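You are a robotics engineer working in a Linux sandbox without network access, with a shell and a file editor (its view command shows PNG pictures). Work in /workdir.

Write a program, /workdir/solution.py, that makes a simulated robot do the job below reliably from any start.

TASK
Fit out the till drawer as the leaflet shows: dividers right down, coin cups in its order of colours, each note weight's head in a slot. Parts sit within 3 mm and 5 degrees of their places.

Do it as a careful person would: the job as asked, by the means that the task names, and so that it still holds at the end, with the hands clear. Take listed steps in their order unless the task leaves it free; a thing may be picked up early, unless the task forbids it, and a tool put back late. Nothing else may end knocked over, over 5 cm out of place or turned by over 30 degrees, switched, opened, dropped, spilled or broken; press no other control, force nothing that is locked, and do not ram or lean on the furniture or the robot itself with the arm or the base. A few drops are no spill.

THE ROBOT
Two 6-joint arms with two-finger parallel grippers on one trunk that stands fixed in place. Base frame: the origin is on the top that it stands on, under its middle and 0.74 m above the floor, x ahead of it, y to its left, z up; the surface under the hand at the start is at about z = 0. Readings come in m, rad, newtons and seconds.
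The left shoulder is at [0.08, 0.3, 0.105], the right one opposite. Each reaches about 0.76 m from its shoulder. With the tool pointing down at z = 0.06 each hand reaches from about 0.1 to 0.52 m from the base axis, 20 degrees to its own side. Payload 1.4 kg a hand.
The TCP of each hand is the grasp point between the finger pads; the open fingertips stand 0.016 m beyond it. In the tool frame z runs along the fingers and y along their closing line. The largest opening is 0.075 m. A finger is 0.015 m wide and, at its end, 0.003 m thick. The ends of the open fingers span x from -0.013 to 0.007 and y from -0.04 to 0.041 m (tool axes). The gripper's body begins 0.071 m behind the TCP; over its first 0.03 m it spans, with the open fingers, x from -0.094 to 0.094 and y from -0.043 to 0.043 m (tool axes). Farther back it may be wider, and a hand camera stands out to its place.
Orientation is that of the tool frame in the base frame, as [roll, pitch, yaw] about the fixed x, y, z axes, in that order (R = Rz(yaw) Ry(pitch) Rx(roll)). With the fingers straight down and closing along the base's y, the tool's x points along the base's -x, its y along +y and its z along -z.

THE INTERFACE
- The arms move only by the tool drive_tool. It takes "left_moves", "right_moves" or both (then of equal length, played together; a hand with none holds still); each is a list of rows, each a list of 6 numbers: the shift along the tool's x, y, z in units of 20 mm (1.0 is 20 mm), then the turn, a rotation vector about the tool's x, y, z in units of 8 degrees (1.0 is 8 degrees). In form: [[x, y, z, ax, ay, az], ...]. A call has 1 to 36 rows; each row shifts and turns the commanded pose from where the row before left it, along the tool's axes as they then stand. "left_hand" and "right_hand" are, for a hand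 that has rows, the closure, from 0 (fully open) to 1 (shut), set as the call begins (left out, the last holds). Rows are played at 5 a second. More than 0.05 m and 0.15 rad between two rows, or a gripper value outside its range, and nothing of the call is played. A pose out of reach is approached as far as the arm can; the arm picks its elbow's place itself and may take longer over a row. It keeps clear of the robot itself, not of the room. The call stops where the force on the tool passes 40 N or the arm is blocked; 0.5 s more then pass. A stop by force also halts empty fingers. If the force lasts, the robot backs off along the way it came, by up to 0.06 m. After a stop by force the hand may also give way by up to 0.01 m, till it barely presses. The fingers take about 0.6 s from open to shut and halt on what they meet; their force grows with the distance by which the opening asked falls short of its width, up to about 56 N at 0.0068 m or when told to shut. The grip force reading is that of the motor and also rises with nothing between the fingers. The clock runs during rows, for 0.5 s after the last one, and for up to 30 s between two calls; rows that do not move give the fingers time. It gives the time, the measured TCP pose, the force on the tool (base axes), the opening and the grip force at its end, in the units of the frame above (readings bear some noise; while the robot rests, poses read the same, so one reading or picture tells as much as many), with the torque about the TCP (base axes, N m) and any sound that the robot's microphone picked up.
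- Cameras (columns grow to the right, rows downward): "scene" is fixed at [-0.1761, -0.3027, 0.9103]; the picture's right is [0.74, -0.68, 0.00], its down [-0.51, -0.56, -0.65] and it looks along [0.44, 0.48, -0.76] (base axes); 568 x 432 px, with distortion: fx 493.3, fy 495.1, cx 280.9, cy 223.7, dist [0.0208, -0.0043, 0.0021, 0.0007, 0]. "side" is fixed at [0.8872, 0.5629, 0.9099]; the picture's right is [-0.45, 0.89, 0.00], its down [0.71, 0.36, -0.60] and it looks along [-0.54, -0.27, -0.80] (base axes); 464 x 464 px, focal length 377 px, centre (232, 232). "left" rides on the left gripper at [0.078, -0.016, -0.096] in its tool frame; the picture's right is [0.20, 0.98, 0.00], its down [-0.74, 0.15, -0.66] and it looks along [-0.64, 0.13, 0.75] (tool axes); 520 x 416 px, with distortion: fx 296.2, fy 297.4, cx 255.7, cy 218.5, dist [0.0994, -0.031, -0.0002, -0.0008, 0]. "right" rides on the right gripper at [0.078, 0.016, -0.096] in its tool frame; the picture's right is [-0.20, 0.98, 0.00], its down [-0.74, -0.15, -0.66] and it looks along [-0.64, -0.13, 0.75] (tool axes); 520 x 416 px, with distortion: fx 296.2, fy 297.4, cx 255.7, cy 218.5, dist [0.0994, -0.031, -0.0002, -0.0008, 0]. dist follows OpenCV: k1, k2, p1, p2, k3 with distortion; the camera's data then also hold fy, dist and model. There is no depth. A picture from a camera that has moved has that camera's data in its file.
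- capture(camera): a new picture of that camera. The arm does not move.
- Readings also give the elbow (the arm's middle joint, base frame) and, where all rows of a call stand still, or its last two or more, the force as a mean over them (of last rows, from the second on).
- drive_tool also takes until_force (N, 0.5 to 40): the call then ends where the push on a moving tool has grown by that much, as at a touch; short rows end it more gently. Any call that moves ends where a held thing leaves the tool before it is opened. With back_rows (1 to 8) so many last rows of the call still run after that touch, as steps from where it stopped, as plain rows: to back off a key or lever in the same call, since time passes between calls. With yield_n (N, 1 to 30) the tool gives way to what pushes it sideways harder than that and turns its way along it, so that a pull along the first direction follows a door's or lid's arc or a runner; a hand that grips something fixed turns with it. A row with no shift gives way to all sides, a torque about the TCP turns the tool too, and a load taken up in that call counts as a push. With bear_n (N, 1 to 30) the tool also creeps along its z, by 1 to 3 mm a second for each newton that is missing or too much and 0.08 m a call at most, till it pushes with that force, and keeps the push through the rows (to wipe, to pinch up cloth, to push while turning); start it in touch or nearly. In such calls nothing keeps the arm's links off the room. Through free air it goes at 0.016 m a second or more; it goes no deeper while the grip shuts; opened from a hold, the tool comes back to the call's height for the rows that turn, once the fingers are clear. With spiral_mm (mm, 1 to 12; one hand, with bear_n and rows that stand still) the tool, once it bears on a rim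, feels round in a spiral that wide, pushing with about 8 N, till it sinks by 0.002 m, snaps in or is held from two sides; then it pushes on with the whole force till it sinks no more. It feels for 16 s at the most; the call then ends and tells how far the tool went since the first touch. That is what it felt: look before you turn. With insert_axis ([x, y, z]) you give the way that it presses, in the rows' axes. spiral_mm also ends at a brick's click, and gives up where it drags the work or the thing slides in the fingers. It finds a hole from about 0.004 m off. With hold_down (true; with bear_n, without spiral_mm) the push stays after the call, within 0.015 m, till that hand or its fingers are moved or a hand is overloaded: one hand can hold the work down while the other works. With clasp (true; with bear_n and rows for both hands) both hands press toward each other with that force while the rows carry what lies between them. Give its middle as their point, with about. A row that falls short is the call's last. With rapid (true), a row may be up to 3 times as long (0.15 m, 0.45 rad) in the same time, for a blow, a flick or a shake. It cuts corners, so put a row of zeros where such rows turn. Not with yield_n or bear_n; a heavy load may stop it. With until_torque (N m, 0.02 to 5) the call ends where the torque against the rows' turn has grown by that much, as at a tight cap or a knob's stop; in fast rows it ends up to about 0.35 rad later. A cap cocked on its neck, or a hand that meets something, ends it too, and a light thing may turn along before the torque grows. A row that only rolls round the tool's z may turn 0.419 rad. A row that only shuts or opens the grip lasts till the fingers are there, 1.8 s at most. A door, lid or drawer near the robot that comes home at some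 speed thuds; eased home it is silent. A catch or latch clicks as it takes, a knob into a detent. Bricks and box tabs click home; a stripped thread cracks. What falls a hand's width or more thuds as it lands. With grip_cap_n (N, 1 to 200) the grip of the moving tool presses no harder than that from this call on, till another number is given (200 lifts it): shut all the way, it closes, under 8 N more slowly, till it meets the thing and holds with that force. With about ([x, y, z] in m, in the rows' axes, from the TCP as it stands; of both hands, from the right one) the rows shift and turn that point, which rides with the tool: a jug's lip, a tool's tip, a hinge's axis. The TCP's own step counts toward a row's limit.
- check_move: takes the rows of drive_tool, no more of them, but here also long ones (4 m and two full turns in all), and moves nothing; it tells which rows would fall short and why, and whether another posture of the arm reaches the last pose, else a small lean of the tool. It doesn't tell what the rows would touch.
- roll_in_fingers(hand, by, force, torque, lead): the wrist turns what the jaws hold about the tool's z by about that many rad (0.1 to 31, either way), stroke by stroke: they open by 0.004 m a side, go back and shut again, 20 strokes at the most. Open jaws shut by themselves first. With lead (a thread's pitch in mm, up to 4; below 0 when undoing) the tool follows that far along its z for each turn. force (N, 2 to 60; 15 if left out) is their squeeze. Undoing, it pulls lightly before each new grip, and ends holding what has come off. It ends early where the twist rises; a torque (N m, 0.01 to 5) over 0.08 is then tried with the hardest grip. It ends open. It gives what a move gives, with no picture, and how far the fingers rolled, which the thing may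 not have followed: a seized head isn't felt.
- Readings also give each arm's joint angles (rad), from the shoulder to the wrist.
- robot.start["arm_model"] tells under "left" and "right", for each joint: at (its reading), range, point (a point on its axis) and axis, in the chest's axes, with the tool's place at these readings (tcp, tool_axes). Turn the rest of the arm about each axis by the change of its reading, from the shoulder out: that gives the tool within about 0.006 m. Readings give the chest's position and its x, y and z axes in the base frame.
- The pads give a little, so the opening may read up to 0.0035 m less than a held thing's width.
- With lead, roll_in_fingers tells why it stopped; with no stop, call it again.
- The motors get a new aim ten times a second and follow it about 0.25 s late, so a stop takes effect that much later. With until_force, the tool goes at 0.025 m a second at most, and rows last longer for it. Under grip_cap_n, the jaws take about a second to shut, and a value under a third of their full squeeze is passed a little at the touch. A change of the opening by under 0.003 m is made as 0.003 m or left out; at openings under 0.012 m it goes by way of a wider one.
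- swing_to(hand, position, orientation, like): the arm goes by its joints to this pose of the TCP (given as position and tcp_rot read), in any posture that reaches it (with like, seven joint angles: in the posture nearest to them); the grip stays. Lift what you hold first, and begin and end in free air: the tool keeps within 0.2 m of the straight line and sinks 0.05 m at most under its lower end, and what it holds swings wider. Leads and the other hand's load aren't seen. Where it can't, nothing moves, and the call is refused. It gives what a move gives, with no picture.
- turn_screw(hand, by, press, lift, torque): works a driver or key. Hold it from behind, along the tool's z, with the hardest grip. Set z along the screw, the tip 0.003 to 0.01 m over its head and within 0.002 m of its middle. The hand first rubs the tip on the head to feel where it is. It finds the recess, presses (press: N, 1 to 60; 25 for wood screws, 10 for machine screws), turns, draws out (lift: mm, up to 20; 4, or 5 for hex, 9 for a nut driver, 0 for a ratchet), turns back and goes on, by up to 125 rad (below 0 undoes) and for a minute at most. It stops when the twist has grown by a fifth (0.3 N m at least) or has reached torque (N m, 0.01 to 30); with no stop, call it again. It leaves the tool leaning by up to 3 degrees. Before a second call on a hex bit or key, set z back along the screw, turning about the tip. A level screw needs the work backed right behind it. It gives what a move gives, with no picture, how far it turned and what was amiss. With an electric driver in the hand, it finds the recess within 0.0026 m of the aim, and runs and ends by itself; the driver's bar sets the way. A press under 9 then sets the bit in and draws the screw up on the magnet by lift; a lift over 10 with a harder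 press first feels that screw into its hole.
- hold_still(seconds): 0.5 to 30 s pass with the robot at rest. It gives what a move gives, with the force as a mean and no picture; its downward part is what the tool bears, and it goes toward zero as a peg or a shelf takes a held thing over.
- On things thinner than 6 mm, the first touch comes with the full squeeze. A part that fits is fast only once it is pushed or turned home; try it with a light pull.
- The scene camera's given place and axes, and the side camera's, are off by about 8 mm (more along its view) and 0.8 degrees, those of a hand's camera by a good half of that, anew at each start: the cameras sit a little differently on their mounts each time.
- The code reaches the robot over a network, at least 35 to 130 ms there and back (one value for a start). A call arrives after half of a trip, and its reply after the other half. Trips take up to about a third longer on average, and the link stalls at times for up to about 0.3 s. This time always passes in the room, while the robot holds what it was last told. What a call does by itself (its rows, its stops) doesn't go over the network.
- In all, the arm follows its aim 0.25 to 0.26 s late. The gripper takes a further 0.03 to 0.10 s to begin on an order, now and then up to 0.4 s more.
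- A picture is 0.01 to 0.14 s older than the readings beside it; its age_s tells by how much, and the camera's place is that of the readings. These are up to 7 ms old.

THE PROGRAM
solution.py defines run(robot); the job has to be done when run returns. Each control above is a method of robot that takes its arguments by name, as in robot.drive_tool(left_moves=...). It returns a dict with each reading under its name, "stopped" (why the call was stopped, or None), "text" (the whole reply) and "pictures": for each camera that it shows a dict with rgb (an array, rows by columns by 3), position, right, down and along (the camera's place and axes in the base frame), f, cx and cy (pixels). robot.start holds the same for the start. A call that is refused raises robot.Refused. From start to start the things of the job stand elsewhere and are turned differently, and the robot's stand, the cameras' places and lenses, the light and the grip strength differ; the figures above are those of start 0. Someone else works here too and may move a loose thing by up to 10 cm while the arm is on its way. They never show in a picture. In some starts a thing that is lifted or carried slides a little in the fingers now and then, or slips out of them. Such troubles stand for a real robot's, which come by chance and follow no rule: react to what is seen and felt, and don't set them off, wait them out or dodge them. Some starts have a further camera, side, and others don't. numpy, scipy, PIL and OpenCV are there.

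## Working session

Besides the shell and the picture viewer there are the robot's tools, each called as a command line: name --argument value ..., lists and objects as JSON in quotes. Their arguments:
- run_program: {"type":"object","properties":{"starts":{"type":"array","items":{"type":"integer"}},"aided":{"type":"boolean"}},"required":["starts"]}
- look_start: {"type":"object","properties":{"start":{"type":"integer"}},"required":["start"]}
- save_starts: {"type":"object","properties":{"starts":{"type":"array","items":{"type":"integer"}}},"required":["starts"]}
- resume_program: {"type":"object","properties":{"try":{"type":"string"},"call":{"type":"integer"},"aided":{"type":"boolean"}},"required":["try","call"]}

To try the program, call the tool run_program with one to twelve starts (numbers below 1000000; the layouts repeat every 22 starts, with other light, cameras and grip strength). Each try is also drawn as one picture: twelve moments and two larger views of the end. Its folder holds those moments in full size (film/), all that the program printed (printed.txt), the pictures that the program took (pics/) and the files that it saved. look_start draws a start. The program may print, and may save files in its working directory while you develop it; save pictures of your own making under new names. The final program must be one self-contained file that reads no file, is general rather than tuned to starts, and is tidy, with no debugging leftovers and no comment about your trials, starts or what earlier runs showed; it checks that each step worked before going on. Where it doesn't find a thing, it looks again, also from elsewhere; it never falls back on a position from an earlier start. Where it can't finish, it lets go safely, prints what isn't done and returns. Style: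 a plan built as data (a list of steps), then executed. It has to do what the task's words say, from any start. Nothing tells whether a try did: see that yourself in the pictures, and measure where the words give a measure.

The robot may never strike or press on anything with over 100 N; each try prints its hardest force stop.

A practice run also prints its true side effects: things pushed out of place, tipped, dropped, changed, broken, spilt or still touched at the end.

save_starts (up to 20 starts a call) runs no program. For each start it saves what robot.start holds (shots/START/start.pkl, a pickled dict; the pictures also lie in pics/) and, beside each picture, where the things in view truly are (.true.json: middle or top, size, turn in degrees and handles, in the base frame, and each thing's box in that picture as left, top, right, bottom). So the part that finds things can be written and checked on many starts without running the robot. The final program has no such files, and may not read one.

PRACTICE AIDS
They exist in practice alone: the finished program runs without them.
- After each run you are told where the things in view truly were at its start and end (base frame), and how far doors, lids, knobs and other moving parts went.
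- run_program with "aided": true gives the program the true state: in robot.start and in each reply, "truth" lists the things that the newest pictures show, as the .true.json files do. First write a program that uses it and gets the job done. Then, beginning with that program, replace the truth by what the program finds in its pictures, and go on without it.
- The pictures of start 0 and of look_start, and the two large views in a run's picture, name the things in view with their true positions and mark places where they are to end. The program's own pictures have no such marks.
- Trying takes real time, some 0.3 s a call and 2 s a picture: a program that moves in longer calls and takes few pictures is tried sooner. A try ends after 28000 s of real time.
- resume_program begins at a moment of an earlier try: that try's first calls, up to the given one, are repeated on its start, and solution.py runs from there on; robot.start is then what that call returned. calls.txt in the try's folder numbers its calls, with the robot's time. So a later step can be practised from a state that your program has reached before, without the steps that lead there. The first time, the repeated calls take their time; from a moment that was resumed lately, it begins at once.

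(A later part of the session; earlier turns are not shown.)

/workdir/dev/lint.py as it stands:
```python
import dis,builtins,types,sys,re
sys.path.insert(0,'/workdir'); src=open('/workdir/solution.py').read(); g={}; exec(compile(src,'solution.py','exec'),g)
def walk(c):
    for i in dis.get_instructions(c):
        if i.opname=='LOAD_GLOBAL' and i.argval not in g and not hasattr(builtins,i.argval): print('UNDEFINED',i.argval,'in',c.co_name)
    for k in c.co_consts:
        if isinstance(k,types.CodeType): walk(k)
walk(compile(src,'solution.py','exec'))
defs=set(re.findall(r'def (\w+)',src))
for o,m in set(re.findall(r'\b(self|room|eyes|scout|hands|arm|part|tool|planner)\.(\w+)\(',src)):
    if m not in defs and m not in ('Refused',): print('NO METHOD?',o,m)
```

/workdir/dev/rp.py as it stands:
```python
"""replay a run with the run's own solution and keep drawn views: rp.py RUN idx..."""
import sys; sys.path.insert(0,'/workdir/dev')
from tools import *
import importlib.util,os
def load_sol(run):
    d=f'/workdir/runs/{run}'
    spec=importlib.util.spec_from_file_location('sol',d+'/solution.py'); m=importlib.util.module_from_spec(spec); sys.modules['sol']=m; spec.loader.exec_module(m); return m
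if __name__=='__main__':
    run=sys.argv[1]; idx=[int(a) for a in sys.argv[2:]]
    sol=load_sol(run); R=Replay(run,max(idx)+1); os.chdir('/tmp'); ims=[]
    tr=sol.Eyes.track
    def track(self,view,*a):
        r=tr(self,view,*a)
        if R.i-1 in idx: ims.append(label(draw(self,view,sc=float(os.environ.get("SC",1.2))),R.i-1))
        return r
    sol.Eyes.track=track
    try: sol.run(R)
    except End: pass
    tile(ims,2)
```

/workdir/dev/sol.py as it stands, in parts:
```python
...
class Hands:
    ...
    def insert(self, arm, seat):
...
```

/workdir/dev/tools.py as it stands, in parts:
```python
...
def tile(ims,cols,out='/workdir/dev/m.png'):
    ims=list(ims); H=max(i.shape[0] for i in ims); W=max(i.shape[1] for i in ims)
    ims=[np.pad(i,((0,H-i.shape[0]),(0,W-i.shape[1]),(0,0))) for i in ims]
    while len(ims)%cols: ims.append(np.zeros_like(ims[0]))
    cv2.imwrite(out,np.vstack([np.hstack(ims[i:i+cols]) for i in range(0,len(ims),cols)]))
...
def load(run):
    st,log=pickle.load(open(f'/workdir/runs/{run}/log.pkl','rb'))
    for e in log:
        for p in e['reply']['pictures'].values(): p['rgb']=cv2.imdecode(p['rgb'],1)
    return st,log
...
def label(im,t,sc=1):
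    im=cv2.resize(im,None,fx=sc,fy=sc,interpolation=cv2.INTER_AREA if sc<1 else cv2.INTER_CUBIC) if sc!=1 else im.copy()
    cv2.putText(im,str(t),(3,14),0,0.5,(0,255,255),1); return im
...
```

run_program --starts '[19,12,108,112,113,114]' --aided true

```text
start 19: the program ran to its end; ended at 1897 s after 873 calls; force stops 0; side effects: none; picture: runs/032_start19/film.png
truly, at the start (base frame, m): till drawer middle [0.288, 0.116, 0.033], turned -90.0 degrees; long divider middle [0.391, 0.518, 0.029], turned -1.0 degrees; short divider middle [0.39, 0.468, 0.029], turned -1.0 degrees; short divider middle [0.39, 0.418, 0.029], turned -1.0 degrees; short divider middle [0.389, 0.368, 0.029], turned -1.0 degrees; coin cup middle [0.3, -0.284, 0.019], turned -97.0 degrees; coin cup middle [0.181, -0.196, 0.019], turned -112.0 degrees; coin cup middle [0.224, -0.39, 0.019], turned 93.0 degrees; coin cup middle [0.303, -0.183, 0.019], turned -91.0 degrees; note weight middle [0.453, -0.143, 0.021], turned 78.0 degrees; note weight middle [0.455, -0.187, 0.021], turned -88.0 degrees; note weight middle [0.504, -0.279, 0.021], turned 31.0 degrees; note weight middle [0.382, -0.298, 0.021], turned -4.0 degrees; divider rack middle [0.39, 0.443, 0.009], turned -91.0 degrees; till drawer leaflet middle [0.603, 0.128, 0.133], turned -90.0 degrees
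truly, at the end (base frame, m): till drawer middle [0.282, 0.111, 0.033], turned -91.0 degrees; long divider middle [0.252, 0.111, 0.031], turned -91.0 degrees; short divider middle [0.294, 0.026, 0.031], turned -1.0 degrees; short divider middle [0.295, 0.11, 0.031], turned -1.0 degrees; short divider middle [0.296, 0.194, 0.031], turned 0.0 degrees; coin cup middle [0.217, 0.236, 0.027], turned -90.0 degrees; coin cup middle [0.216, 0.154, 0.027], turned -91.0 degrees; coin cup middle [0.216, 0.068, 0.027], turned 89.0 degrees; coin cup middle [0.214, -0.015, 0.027], turned -90.0 degrees; note weight middle [0.301, -0.088, 0.007], turned -82.0 degrees; note weight middle [0.365, -0.017, 0.029], turned -90.0 degrees; note weight middle [0.367, 0.152, 0.029], turned -91.0 degrees; note weight middle [0.366, 0.068, 0.029], turned -90.0 degrees; divider rack middle [0.39, 0.443, 0.009], turned -91.0 degrees
the long divider: the long divider is not where it was; trying again
the short dividers: the short divider slipped out of the left hand; trying again
the coin cups: the yellow cup slipped out of the right hand; trying again
the note weights: the note weight slipped out of the right hand; trying again
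the note weights: no hand can make the next move; trying again
the note weights: no hand can make the next move; trying again
the note weights: no hand can make the next move; trying again
the note weights: no hand can make the next move; trying again
the note weights: no hand can make the next move; trying again
the note weights: no hand can make the next move; trying again
the note weights: no hand can make the next move; trying again
the note weights: no hand can make the next move; trying again
the note weights: no hand can make the next move; trying again
the note weights: no hand can make the next move; trying again
the note weights: no hand can make the next move; trying again
Not done: the note weights (too many tries failed).

start 12: the program ran to its end; ended at 2527 s after 1139 calls; force stops 0; side effects: none; picture: runs/032_start12/film.png
truly, at the start (base frame, m): till drawer middle [0.383, 0.31, 0.033], turned -88.0 degrees; long divider middle [0.253, 0.707, 0.029], turned 12.0 degrees; short divider middle [0.263, 0.658, 0.029], turned 12.0 degrees; short divider middle [0.274, 0.609, 0.029], turned 12.0 degrees; short divider middle [0.284, 0.56, 0.029], turned 12.0 degrees; coin cup middle [0.354, -0.109, 0.019], turned -109.0 degrees; coin cup middle [0.148, 0.041, 0.019], turned -52.0 degrees; coin cup middle [0.129, -0.092, 0.019], turned -137.0 degrees; coin cup middle [0.345, 0.048, 0.019], turned -113.0 degrees; note weight middle [0.473, 0.065, 0.021], turned -82.0 degrees; note weight middle [0.526, -0.004, 0.021], turned -98.0 degrees; note weight middle [0.485, -0.057, 0.021], turned -103.0 degrees; note weight middle [0.627, -0.163, 0.021], turned -34.0 degrees; till drawer leaflet middle [0.672, 0.25, 0.133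], turned -87.0 degrees; divider rack middle [0.268, 0.634, 0.009], turned -78.0 degrees
truly, at the end (base frame, m): till drawer middle [0.383, 0.31, 0.033], turned -88.0 degrees; long divider middle [0.353, 0.309, 0.031], turned -88.0 degrees; short divider middle [0.393, 0.394, 0.031], turned 2.0 degrees; short divider middle [0.396, 0.311, 0.031], turned 2.0 degrees; short divider middle [0.399, 0.227, 0.031], turned 2.0 degrees; coin cup middle [0.312, 0.433, 0.027], turned -88.0 degrees; coin cup middle [0.316, 0.349, 0.027], turned 92.0 degrees; coin cup middle [0.318, 0.266, 0.027], turned -87.0 degrees; coin cup middle [0.323, 0.181, 0.027], turned -87.0 degrees; note weight middle [0.469, 0.271, 0.029], turned -87.0 degrees; note weight middle [0.526, -0.004, 0.021], turned -98.0 degrees; note weight middle [0.459, 0.195, 0.015], turned 104.0 degrees; note weight middle [0.627, -0.163, 0.021], turned -34.0 degrees; divider rack middle [0.268, 0.634, 0.009], turned -78.0 degrees
truly, parts that move: spares carton left top flap turns from 90 (shut) to 0 (open) degrees: 0 at the start, 0 to 0 on the way, 0 at the end; spares carton left wall turns from 90 (shut) to 0 (open) degrees: 2 at the start, 2 to 2 on the way, 2 at the end
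the short dividers: the short divider slipped out of the left hand; trying again
the coin cups: the red cup slipped out of the left hand; trying again
the note weights: the note weight slipped out of the left hand; trying again
Not done: the note weights (the note weight was not found).

start 108: the program ran to its end; ended at 1248 s after 512 calls; force stops 0; side effects: none; picture: runs/032_start108/film.png
truly, at the start (base frame, m): till drawer middle [0.32, 0.315, 0.033], turned 89.0 degrees; long divider middle [0.262, 0.709, 0.029], turned 5.0 degrees; short divider middle [0.267, 0.66, 0.029], turned 5.0 degrees; short divider middle [0.272, 0.61, 0.029], turned 5.0 degrees; short divider middle [0.276, 0.56, 0.029], turned 5.0 degrees; coin cup middle [0.38, -0.085, 0.019], turned -37.0 degrees; coin cup middle [0.148, 0.028, 0.019], turned 49.0 degrees; coin cup middle [0.214, -0.166, 0.019], turned 145.0 degrees; coin cup middle [0.317, 0.038, 0.019], turned -62.0 degrees; note weight middle [0.598, 0.113, 0.021], turned -87.0 degrees; note weight middle [0.536, 0.048, 0.021], turned 89.0 degrees; note weight middle [0.571, -0.081, 0.021], turned -158.0 degrees; note weight middle [0.51, -0.19, 0.021], turned -90.0 degrees; till drawer leaflet middle [0.619, 0.395, 0.133], turned -94.0 degrees; divider rack middle [0.269, 0.635, 0.009], turned -85.0 degrees
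truly, at the end (base frame, m): till drawer middle [0.32, 0.315, 0.033], turned 89.0 degrees; long divider middle [0.349, 0.315, 0.031], turned 89.0 degrees; short divider middle [0.307, 0.315, 0.031], turned 179.0 degrees; short divider middle [0.351, 0.514, 0.023], turned 9.0 degrees; short divider middle [0.305, 0.232, 0.031], turned 179.0 degrees; coin cup middle [0.38, -0.085, 0.019], turned -37.0 degrees; coin cup middle [0.148, 0.028, 0.019], turned 49.0 degrees; coin cup middle [0.214, -0.166, 0.019], turned 145.0 degrees; coin cup middle [0.317, 0.038, 0.019], turned -62.0 degrees; note weight middle [0.598, 0.113, 0.021], turned -87.0 degrees; note weight middle [0.536, 0.048, 0.021], turned 89.0 degrees; note weight middle [0.571, -0.081, 0.021], turned -158.0 degrees; note weight middle [0.51, -0.19, 0.021], turned -90.0 degrees; divider rack middle [0.269, 0.635, 0.009], turned -85.0 degrees; till drawer leaflet middle [0.619, 0.395, 0.133], turned -94.0 degrees
the short dividers: the short divider slipped out of the left hand; trying again
the short dividers: no hand can make the next move; trying again
the short dividers: no hand can make the next move; trying again
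the short dividers: no hand can make the next move; trying again
the short dividers: no hand can make the next move; trying again
the short dividers: no hand can make the next move; trying again
the short dividers: the short divider is not where it was; trying again
the short dividers: the short divider is not where it was; trying again
the short dividers: no hand can make the next move; trying again
the short dividers: the fingers did not get the short divider; trying again
the short dividers: no hand can make the next move; trying again
the short dividers: no hand can make the next move; trying again
Not done: the short dividers, the coin cups, the note weights (too many tries failed).

start 112: the program ran to its end; ended at 1854 s after 840 calls; force stops 0; side effects: none; picture: runs/032_start112/film.png
truly, at the start (base frame, m): till drawer middle [0.308, -0.141, 0.033], turned -93.0 degrees; long divider middle [0.363, 0.283, 0.029], turned -12.0 degrees; short divider middle [0.353, 0.234, 0.029], turned -12.0 degrees; short divider middle [0.343, 0.185, 0.029], turned -12.0 degrees; short divider middle [0.333, 0.136, 0.029], turned -12.0 degrees; coin cup middle [0.32, -0.635, 0.019], turned -118.0 degrees; coin cup middle [0.263, -0.511, 0.019], turned 94.0 degrees; coin cup middle [0.047, -0.479, 0.019], turned -178.0 degrees; coin cup middle [0.249, -0.401, 0.019], turned -168.0 degrees; note weight middle [0.429, -0.417, 0.021], turned -87.0 degrees; note weight middle [0.567, -0.472, 0.021], turned -109.0 degrees; note weight middle [0.398, -0.54, 0.021], turned 91.0 degrees; note weight middle [0.581, -0.621, 0.021], turned 103.0 degrees; divider rack middle [0.348, 0.209, 0.009], turned -102.0 degrees
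truly, at the end (base frame, m): till drawer middle [0.308, -0.141, 0.033], turned -93.0 degrees; long divider middle [0.277, -0.14, 0.031], turned -93.0 degrees; short divider middle [0.324, -0.058, 0.031], turned -3.0 degrees; short divider middle [0.32, -0.142, 0.031], turned -3.0 degrees; short divider middle [0.317, -0.226, 0.031], turned -3.0 degrees; coin cup middle [0.247, -0.012, 0.027], turned -92.0 degrees; coin cup middle [0.244, -0.097, 0.027], turned 87.0 degrees; coin cup middle [0.24, -0.181, 0.027], turned -93.0 degrees; coin cup middle [0.236, -0.264, 0.027], turned -93.0 degrees; note weight middle [0.386, -0.271, 0.029], turned -92.0 degrees; note weight middle [0.445, -0.331, 0.007], turned 1.0 degrees; note weight middle [0.394, -0.104, 0.029], turned -92.0 degrees; note weight middle [0.39, -0.187, 0.029], turned -93.0 degrees; divider rack middle [0.348, 0.209, 0.009], turned -102.0 degrees
the short dividers: the short divider slipped out of the left hand; trying again
the coin cups: the blue cup is not where it was; trying again
the coin cups: the blue cup slipped out of the right hand; trying again
the note weights: the note weight slipped out of the right hand; trying again
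the note weights: no hand can make the next move; trying again
the note weights: no hand can make the next move; trying again
the note weights: no hand can make the next move; trying again
the note weights: no hand can make the next move; trying again
the note weights: no hand can make the next move; trying again
the note weights: no hand can make the next move; trying again
the note weights: no hand can make the next move; trying again
the note weights: no hand can make the next move; trying again
the note weights: no hand can make the next move; trying again
the note weights: no hand can make the next move; trying again
the note weights: no hand can make the next move; trying again
Not done: the note weights (too many tries failed).

start 113: the program ran to its end; ended at 2729 s after 1191 calls; force stops 0; side effects: none; picture: runs/032_start113/film.png
truly, at the start (base frame, m): till drawer middle [0.319, 0.142, 0.033], turned -94.0 degrees; long divider middle [0.354, 0.585, 0.029], turned -23.0 degrees; short divider middle [0.335, 0.538, 0.029], turned -23.0 degrees; short divider middle [0.316, 0.492, 0.029], turned -23.0 degrees; short divider middle [0.296, 0.446, 0.029], turned -23.0 degrees; coin cup middle [0.286, -0.215, 0.019], turned 94.0 degrees; coin cup middle [0.107, -0.129, 0.019], turned -84.0 degrees; coin cup middle [0.185, -0.328, 0.019], turned 25.0 degrees; coin cup middle [0.315, -0.116, 0.019], turned -84.0 degrees; note weight middle [0.448, -0.086, 0.021], turned -86.0 degrees; note weight middle [0.629, -0.064, 0.021], turned -86.0 degrees; note weight middle [0.391, -0.234, 0.021], turned 69.0 degrees; note weight middle [0.614, -0.184, 0.021], turned 55.0 degrees; divider rack middle [0.325, 0.515, 0.009],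 turned -113.0 degrees
truly, at the end (base frame, m): till drawer middle [0.319, 0.142, 0.033], turned -94.0 degrees; long divider middle [0.289, 0.144, 0.031], turned -94.0 degrees; short divider middle [0.332, 0.141, 0.031], turned -4.0 degrees; short divider middle [0.326, 0.057, 0.031], turned -4.0 degrees; short divider middle [0.337, 0.225, 0.031], turned -4.0 degrees; coin cup middle [0.261, 0.272, 0.027], turned 86.0 degrees; coin cup middle [0.256, 0.189, 0.027], turned -94.0 degrees; coin cup middle [0.249, 0.104, 0.027], turned 86.0 degrees; coin cup middle [0.245, 0.02, 0.027], turned -94.0 degrees; note weight middle [0.394, 0.012, 0.029], turned -96.0 degrees; note weight middle [0.406, 0.178, 0.029], turned -94.0 degrees; note weight middle [0.411, 0.261, 0.029], turned -94.0 degrees; note weight middle [0.4, 0.095, 0.029], turned -94.0 degrees; divider rack middle [0.325, 0.515, 0.009], turned -113.0 degrees
the short dividers: the short divider slipped out of the left hand; trying again
the short dividers: the short divider did not go in; trying again
the coin cups: the white cup is not where it was; trying again
the coin cups: the blue cup slipped out of the right hand; trying again
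the note weights: the note weight slipped out of the right hand; trying again
The drawer is fitted out.

start 114: the program ran to its end; ended at 2109 s after 908 calls; force stops 0; side effects: none; picture: runs/032_start114/film.png
truly, at the start (base frame, m): till drawer middle [0.314, 0.322, 0.033], turned 179.0 degrees; long divider middle [0.282, 0.678, 0.029], turned 15.0 degrees; short divider middle [0.295, 0.63, 0.029], turned 15.0 degrees; short divider middle [0.308, 0.582, 0.029], turned 15.0 degrees; short divider middle [0.321, 0.533, 0.029], turned 15.0 degrees; coin cup middle [0.36, -0.165, 0.019], turned -12.0 degrees; coin cup middle [0.225, 0.039, 0.019], turned -26.0 degrees; coin cup middle [0.232, -0.136, 0.019], turned 137.0 degrees; coin cup middle [0.373, 0.003, 0.019], turned -87.0 degrees; note weight middle [0.402, 0.102, 0.021], turned -87.0 degrees; note weight middle [0.555, 0.022, 0.021], turned -72.0 degrees; note weight middle [0.567, -0.052, 0.021], turned -102.0 degrees; note weight middle [0.549, -0.138, 0.021], turned -107.0 degrees; till drawer leaflet middle [0.677, 0.312, 0.133], turned -91.0 degrees; divider rack middle [0.301, 0.606, 0.009], turned -75.0 degrees
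truly, at the end (base frame, m): till drawer middle [0.314, 0.322, 0.033], turned 180.0 degrees; long divider middle [0.314, 0.351, 0.031], turned 0.0 degrees; short divider middle [0.23, 0.309, 0.031], turned -90.0 degrees; short divider middle [0.314, 0.308, 0.031], turned -91.0 degrees; short divider middle [0.398, 0.308, 0.031], turned -90.0 degrees; coin cup middle [0.44, 0.386, 0.027], turned 180.0 degrees; coin cup middle [0.356, 0.388, 0.027], turned 179.0 degrees; coin cup middle [0.273, 0.388, 0.027], turned 0.0 degrees; coin cup middle [0.189, 0.389, 0.027], turned 0.0 degrees; note weight middle [0.355, 0.237, 0.029], turned 179.0 degrees; note weight middle [0.44, 0.236, 0.029], turned 179.0 degrees; note weight middle [0.187, 0.237, 0.029], turned 179.0 degrees; note weight middle [0.271, 0.238, 0.029], turned 180.0 degrees; divider rack middle [0.301, 0.606, 0.009], turned -75.0 degrees
the short dividers: the short divider slipped out of the left hand; trying again
the short dividers: the short divider slipped out of the left hand; trying again
the coin cups: the yellow cup slipped out of the left hand; trying again
the coin cups: the white cup slipped out of the left hand; trying again
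the note weights: the note weight slipped out of the left hand; trying again
The drawer is fitted out.
```

```bash
cd /workdir && cp -r src dev/src_032 && for r in 19 112 12; do echo == $r; grep -A5 "FAULT drop note" runs/032_start$r/dbg.txt | cut -c1-130; done; echo == 108; grep -A24 "FAULT" runs/032_start108/dbg.txt | cut -c1-130; cat dev/freeze.py dev/thaw.py
```

```text
== 19
#658 FAULT drop note weight row 13/28 [259.0 -100.2 98.7][2.0 7.1 154.7]
#658 >> the note weights: the note weight slipped out of the right hand; trying again 0.50/246/0.31 0.16/54/0.07 0.70/549/0.68 0.5
#658 locate note weight -> #670 [306.9 -108.9 0.8][-76.4 66.5 74.5]
#670 locate note weight -> #673 [507.0 -280.7 0.1][0.0 0.0 30.6]
#673 PICK note weight right cost 6.3 final False spot [0.0 0.0 32.0] lean -16 t=1553
   at grip [0.9 -0.0 -0.7][-0.1 0.3 -0.3] n69 opening 12.0
== 112
#599 FAULT drop note weight row 14/24 [484.3 -268.0 180.5][8.6 -9.0 -95.4]
#599 >> the note weights: the note weight slipped out of the right hand; trying again 0.00/0/0.00 0.00/0/0.00 0.56/468/0.55 0.53/6
#599 locate note weight -> #620 [463.1 -333.1 5.3][125.9 -2.1 -125.3]
#620 locate note weight -> #624 [577.8 -624.9 0.1][0.0 0.0 103.3]
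#624 PICK note weight right cost 7.5 final False spot [0.0 0.0 32.0] lean -48 t=1484
   at grip [1.1 0.8 -1.0][0.1 -0.2 0.1] n56 | n58 opening 12.2
== 12
#617 FAULT drop note weight row 12/15 [475.1 184.4 85.6][0.2 0.1 -88.1]
#617 >> the note weights: the note weight slipped out of the left hand; trying again 0.00/0/0.00 0.00/0/0.00 0.53/495/0.55 0.53/69
#617 locate note weight #1137 >> Not done: the note weights (the note weight was not found). 0.40/189/0.44 0.17/306/0.74 0.23/441/
== 108
#289 FAULT drop short divider row 7/41 [371.8 478.1 105.1][-1.2 2.4 8.9]
#289 >> the short dividers: the short divider slipped out of the left hand; trying again 0.62/594/0.67 0.89/585/0.57 0.85/420/0.41
#289 locate short divider -> #301 [350.6 513.6 -0.5][0.1 0.1 8.6]
#301 >> the short dividers: no hand can make the next move; trying again 0.00/0/0.00 0.58/309/0.18 0.00/0/0.00 0.00/0/0.00
#301 locate short divider -> #313 [350.3 513.3 -0.0][-0.0 -0.1 8.5]
#313 >> the short dividers: no hand can make the next move; trying again 0.00/0/0.00 0.72/450/0.24 0.00/0/0.00 0.00/0/0.00
#313 locate short divider -> #332 [350.5 513.2 0.0][0.2 -0.1 8.6]
#332 >> the short dividers: no hand can make the next move; trying again 0.00/0/0.00 0.00/0/0.00 0.84/360/0.40 0.64/312/0.38
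#332 locate short divider -> #345 [350.7 513.2 -0.9][-0.1 0.1 8.5]
#345 >> the short dividers: no hand can make the next move; trying again 0.00/0/0.00 0.67/714/0.41 0.75/216/0.19 0.00/0/0.00
#345 locate short divider -> #357 [351.0 513.5 -1.0][0.1 -0.1 8.5]
#357 >> the short dividers: no hand can make the next move; trying again 0.00/0/0.00 0.50/87/0.06 0.00/0/0.00 0.00/0/0.00
#357 locate short divider -> #369 [348.5 356.1 50.9][68.2 69.1 66.5]
#369 PICK short divider left cost 11.2 final False spot [15.0 0.0 23.0] lean -16 t=799
#377 >> the short dividers: the short divider is not where it was; trying again 0.46/477/0.57 0.41/495/0.59 0.55/534/0.64 0.55/531
#377 locate short divider -> #396 [393.1 362.2 62.5][-70.6 -67.2 69.4]
#396 PICK short divider left cost 11.8 final False spot [45.0 0.0 23.0] lean -16 t=861
#404 >> the short dividers: the short divider is not where it was; trying again 0.45/339/0.40 0.16/375/0.44 0.50/396/0.46 0.45/333
#404 locate short divider -> #436 [351.1 514.0 0.5][-0.0 -0.1 8.6]
#436 >> the short dividers: no hand can make the next move; trying again 0.00/0/0.00 0.59/618/0.50 0.83/417/0.43 0.76/264/0.27
#436 locate short divider -> #455 [385.7 361.8 67.2][-66.5 -65.2 70.2]
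#455 PICK short divider left cost 12.9 final False spot [-15.0 0.0 23.0] lean 16 t=1002
   at grip [-1.2 0.5 2.4][0.1 -0.1 -0.2] s40 | s43 opening 0.0
#470 >> the short dividers: the fingers did not get the short divider; trying again 0.43/669/0.73 0.40/669/0.73 0.41/669/0.73 0.43
#470 locate short divider -> #497 [351.1 513.5 0.1][-0.1 -0.1 8.5]
"""freeze.py RUN: replays a run and pickles the Fitter at each seek_fallen into dev/cases/"""
import sys,types; sys.path.insert(0,'/workdir/dev')
from rp import *
def names(sol): return {n:v for n,v in vars(sol).items() if type(v).__name__=='Shape'}
if __name__=='__main__':
  os.makedirs('/workdir/dev/cases',exist_ok=True)
  run=sys.argv[1]; sol=load_sol(run); R=Replay(run); os.makedirs(f'/tmp/fz{run}',exist_ok=True); os.chdir(f'/tmp/fz{run}'); keep=[]; sh={id(v):n for n,v in names(sol).items()}
  last=max([int(l.split()[0][1:]) for l in open(f'/workdir/runs/{run}/dbg.txt') if ' >> ' in l and 'slipped' in l]+[0]); R.upto=min(R.upto,int(os.environ.get('UPTO',last+3)))
  class P(pickle.Pickler):
    def persistent_id(s,o):
        if id(o) in sh: return sh[id(o)]
        if isinstance(o,(sol.Rec,Replay)): return 'robot'
        if isinstance(o,(types.FunctionType,types.MethodType)) and '<locals>' in o.__qualname__: return 'fn'
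  F0=sol._Fitter
  def mk(r): F=F0(r); keep.append(F); return F
  sol._Fitter=mk; sol.Rec.save=lambda s:None; sf=sol.Scout.seek_fallen
  def seek(s,part):
    sol.Fitter=F0
    with open(f'/workdir/dev/cases/{run}-{R.i}.pkl','wb') as f: P(f).dump((keep[0],part))
    print('case',run,R.i,part.name,flush=True); return sf(s,part)
  sol.Scout.seek_fallen=seek
  try: sol.run(R)
  except End: pass
"""thaw.py CASE...: runs the current seek_fallen on the recorded views of frozen cases"""
import sys,os; sys.path.insert(0,'/workdir/dev')
from tools import *
import sol; from sol import *
logs={}; ims=[]; V=os.environ.get('V')
def thaw(case):
    run,i=case.split('-')
    if run not in logs: logs.clear(); logs[run]=load(run)
    st,log=logs[run]
    class Rb:
        start=st; Refused=Exception; at=int(i)
        def capture(s,camera): s.at+=1; return log[s.at-1]['reply']
    R=Rb()
    class U(pickle.Unpickler):
        def persistent_load(s,p): return R if p=='robot' else None if p=='fn' else getattr(sol,p)
    F,part=U(open(f'/workdir/dev/cases/{case}.pkl','rb')).load()
    for o in [F,F.room,F.eyes,F.scout,F.hands,*F.room.arms.values()]:
        for k in [k for k,v in vars(o).items() if v is None and hasattr(type(o),k)]: delattr(o,k)
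    return F,part,R,log
if __name__=='__main__':
  for case in sys.argv[1:]:
    case=os.path.basename(case).replace('.pkl',''); F,part,R,log=thaw(case); t=time.time(); i0=R.at; near=part.middle; nv=[0]; last=[]
    ends=[int(l.split('-> #')[1].split()[0]) if '-> #' in l else i0+40 for l in open(f'/workdir/runs/{case.split("-")[0]}/dbg.txt') if l.startswith(f'#{i0} locate')]; end=ends[0] if ends else i0+30
    def views_of(*a,**k):
        while R.at<end:
            e=log[R.at]
            if e['call']=='capture' and e['args']['camera'] in HANDS: nv[0]+=1; yield F.room.arms[e['args']['camera']]; continue
            if e['call']!='capture': F.room.arms[e['args'].get('hand') or ('left' if 'left_moves' in e['args'] else 'right')].take_readings(e['reply'])
            R.at+=1
    F.scout.views_of=views_of
    tg=F.eyes.try_guess
    def try_guess(view,p,g,*a,**k):
        f=tg(view,p,g,*a,**k); last[:]=[view]
        if V and f.quality>.25: print(f'     v{nv[0]} {"old" if g.quality else "new"} q{f.quality:.2f}',np.round(carry(f.pose,p.shape.middle)*1e3),'up',np.round(f.pose[2,:3],2))
        return f
    F.eyes.try_guess=try_guess
    ok=F.scout.seek_fallen(part)
    T=[t for e in log[i0:end] for t in e['reply'].get('truth') or [] if t['name']==('coin cup' if 'cup' in part.name else part.name)]
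    s=''
    if ok:
        z=carry(part.pose,part.shape.sharp.points)[:,2]; tr=min(T,key=lambda t:np.linalg.norm(t['centre']-part.middle)); ims.append(label(draw(F.eyes,last[0],[part]),case))
        s=f"err {np.round((part.middle-tr['centre'])*1e3)} z {z.min()*1e3:.0f}..{z.max()*1e3:.0f} true {np.round(np.array(tr['foot_top_z'])*1e3)} up {np.round(part.pose[2,:3],2)} moved {np.linalg.norm((near-part.middle)[:2])*1e3:.0f}"
    elif last: ims.append(label(draw(F.eyes,last[0],[F.room.drawer]),case+' FAIL'))
    print(case,part.name,ok,f'views {nv[0]}',s,f'{time.time()-t:.0f}s',flush=True)
  if ims: tile(ims,3,os.environ.get('OUT','/workdir/dev/m.png'))
```

```bash
cd /workdir && export OMP_NUM_THREADS=1 OPENBLAS_NUM_THREADS=1 && python - <<'E'
import sys; sys.path.insert(0,'/workdir/dev')
from tools import *
ims=[]
for run,lo,hi,n in (('19',664,670,1),('112',614,620,1),('12',617,632,3),('108',289,301,1)):
    st,log=pickle.load(open(f'runs/032_start{run}/log.pkl','rb'))
    P=[(i,p) for i in range(lo,hi) for c,p in log[i]['reply']['pictures'].items()]
    for i,p in (P[-n:] if n==1 else P[:n]): ims.append(label(cv2.imdecode(p['rgb'],1)[...,::-1].copy(),f'{run}:{i}'))
    cut={'19':len(log),'112':len(log),'12':760,'108':len(log)}[run]
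    if cut<len(log): pickle.dump((st,log[:cut]),open(f'runs/032_start{run}/log.pkl','wb'))
tile(ims,3)
E
(for r in 12 108; do UPTO=$([ $r = 12 ] && echo 620 || echo 360) python dev/freeze.py 032_start$r; done > /tmp/fa.txt 2>&1 &) ; (for r in 19 112; do python dev/freeze.py 032_start$r; done > /tmp/fb.txt 2>&1 &)
```

```text
(no output)
```

View /workdir/dev/m.png

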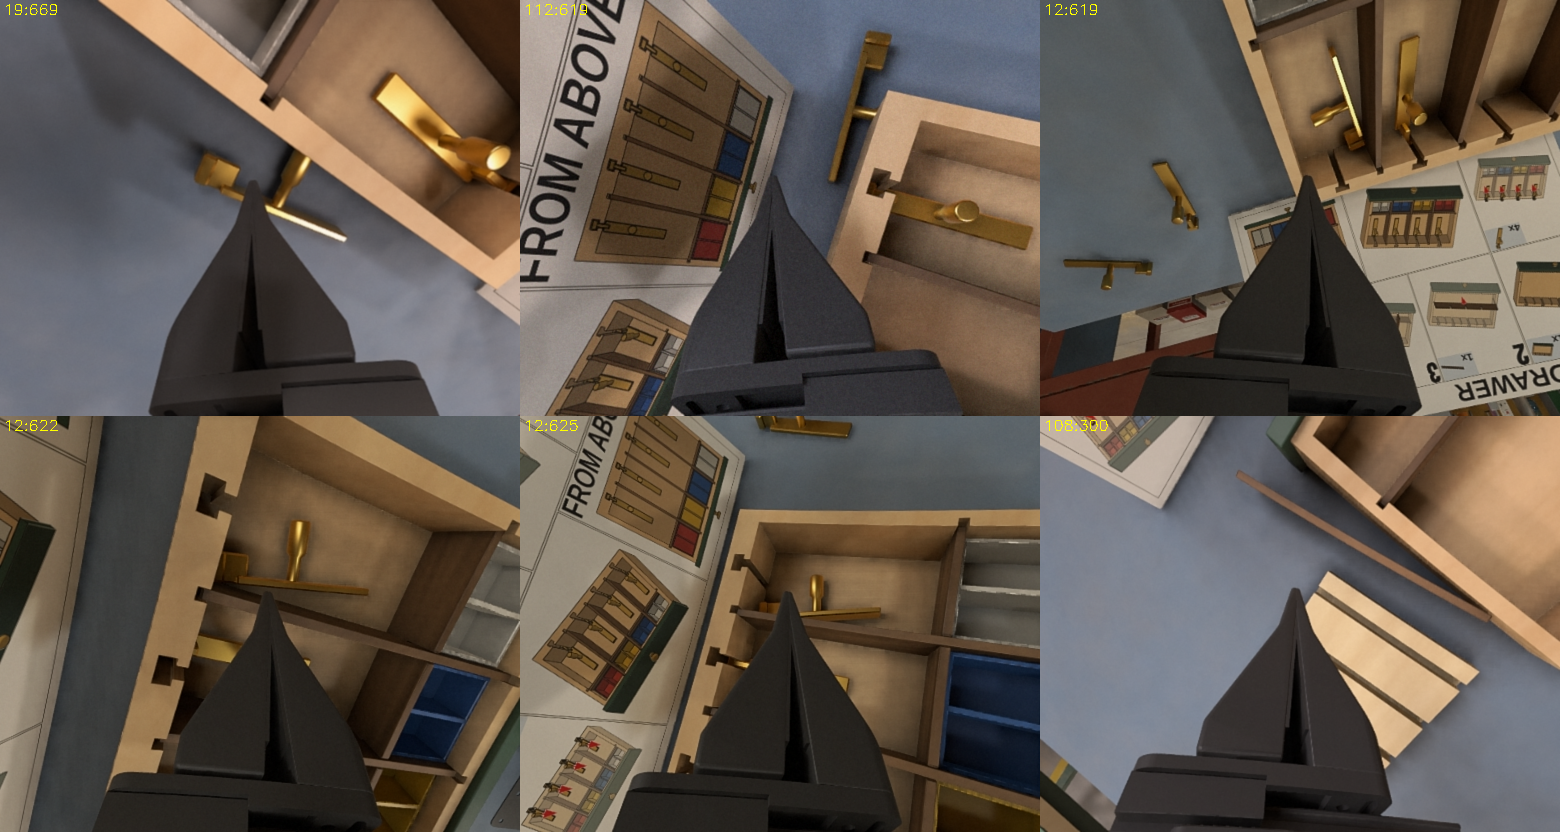

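```bash
cd /workdir && ls && ls dev dev/cases | head -120 && wc -l src/* && cat build.sh && tail -5 /tmp/fa.txt /tmp/fb.txt
```

```text
build.sh
dev
pics
runs
shots
solution.py
src
start0
dev:
ba.py
bias.py
bias2.py
bias3.py
bias4.py
brief.py
cal1.pkl
cal1.py
cal2.py
cal3.py
cal4.py
cases
col.pkl
col.py
data
det.py
det0.pkl
det1.pkl
detr.py
detv.py
dims.py
ed.py
endcheck.py
ev.sh
exp1.py
exp10.py
exp2.py
exp3.py
exp4.py
exp5.py
exp6.py
exp7.py
exp8.py
exp9.py
explib.py
fake.py
fault.py
fit1.py
fit2.py
fit3.py
fr.pkl
fr.py
freeze.py
fromstate.py
good_023.py
id1.pkl
id1.py
id2.py
inst.py
kin.py
lay.py
lays.py
lint.py
lm.py
m.png
m2.png
models0.py
mont.py
nf.py
ops
ops.py
p0.txt
p1.pkl
p1.txt
pics.py
plana.py
plant.py
plot.py
rec.py
rp.py
shadow.py
shall.sh
sheet.py
sheet0.png
sheet12.png
sheet24.png
sheet36.png
sim.py
snap.py
snap_023_start0.pkl
snap_023_start10.pkl
sol.py
src_025
src_026
src_028
src_029
src_031
src_032
stat.py
state.py
state_025_start1_503.pkl
sur.py
sur2.py
sv.py
t.py
thaw.py
tools.py
track.py
vis0.py
wfit.py

dev/cases:
028_start10-155.pkl
028_start10-366.pkl
028_start10-708.pkl
028_start13-212.pkl
028_start16-200.pkl
028_start5-152.pkl
028_start5-286.pkl
028_start5-411.pkl
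028_start5-649.pkl
028_start5-756.pkl
028_start5-772.pkl
028_start5-778.pkl
028_start5-797.pkl
028_start5-803.pkl
   121 src/a_geometry.py
   181 src/b_parts.py
   134 src/c_kinematics.py
   155 src/d_estimate.py
   148 src/e_arm.py
   259 src/f_room.py
   305 src/g_vision.py
   244 src/h_eyes.py
    68 src/hw_ways.py
   198 src/i_grips.py
   171 src/j_scout.py
   183 src/k_hands.py
   143 src/l_job.py
  2310 total
#!/bin/bash
cd /workdir; cat src/*.py "$@" > solution.py; cp solution.py dev/sol.py
python dev/lint.pytail: option used in invalid context -- 5
```

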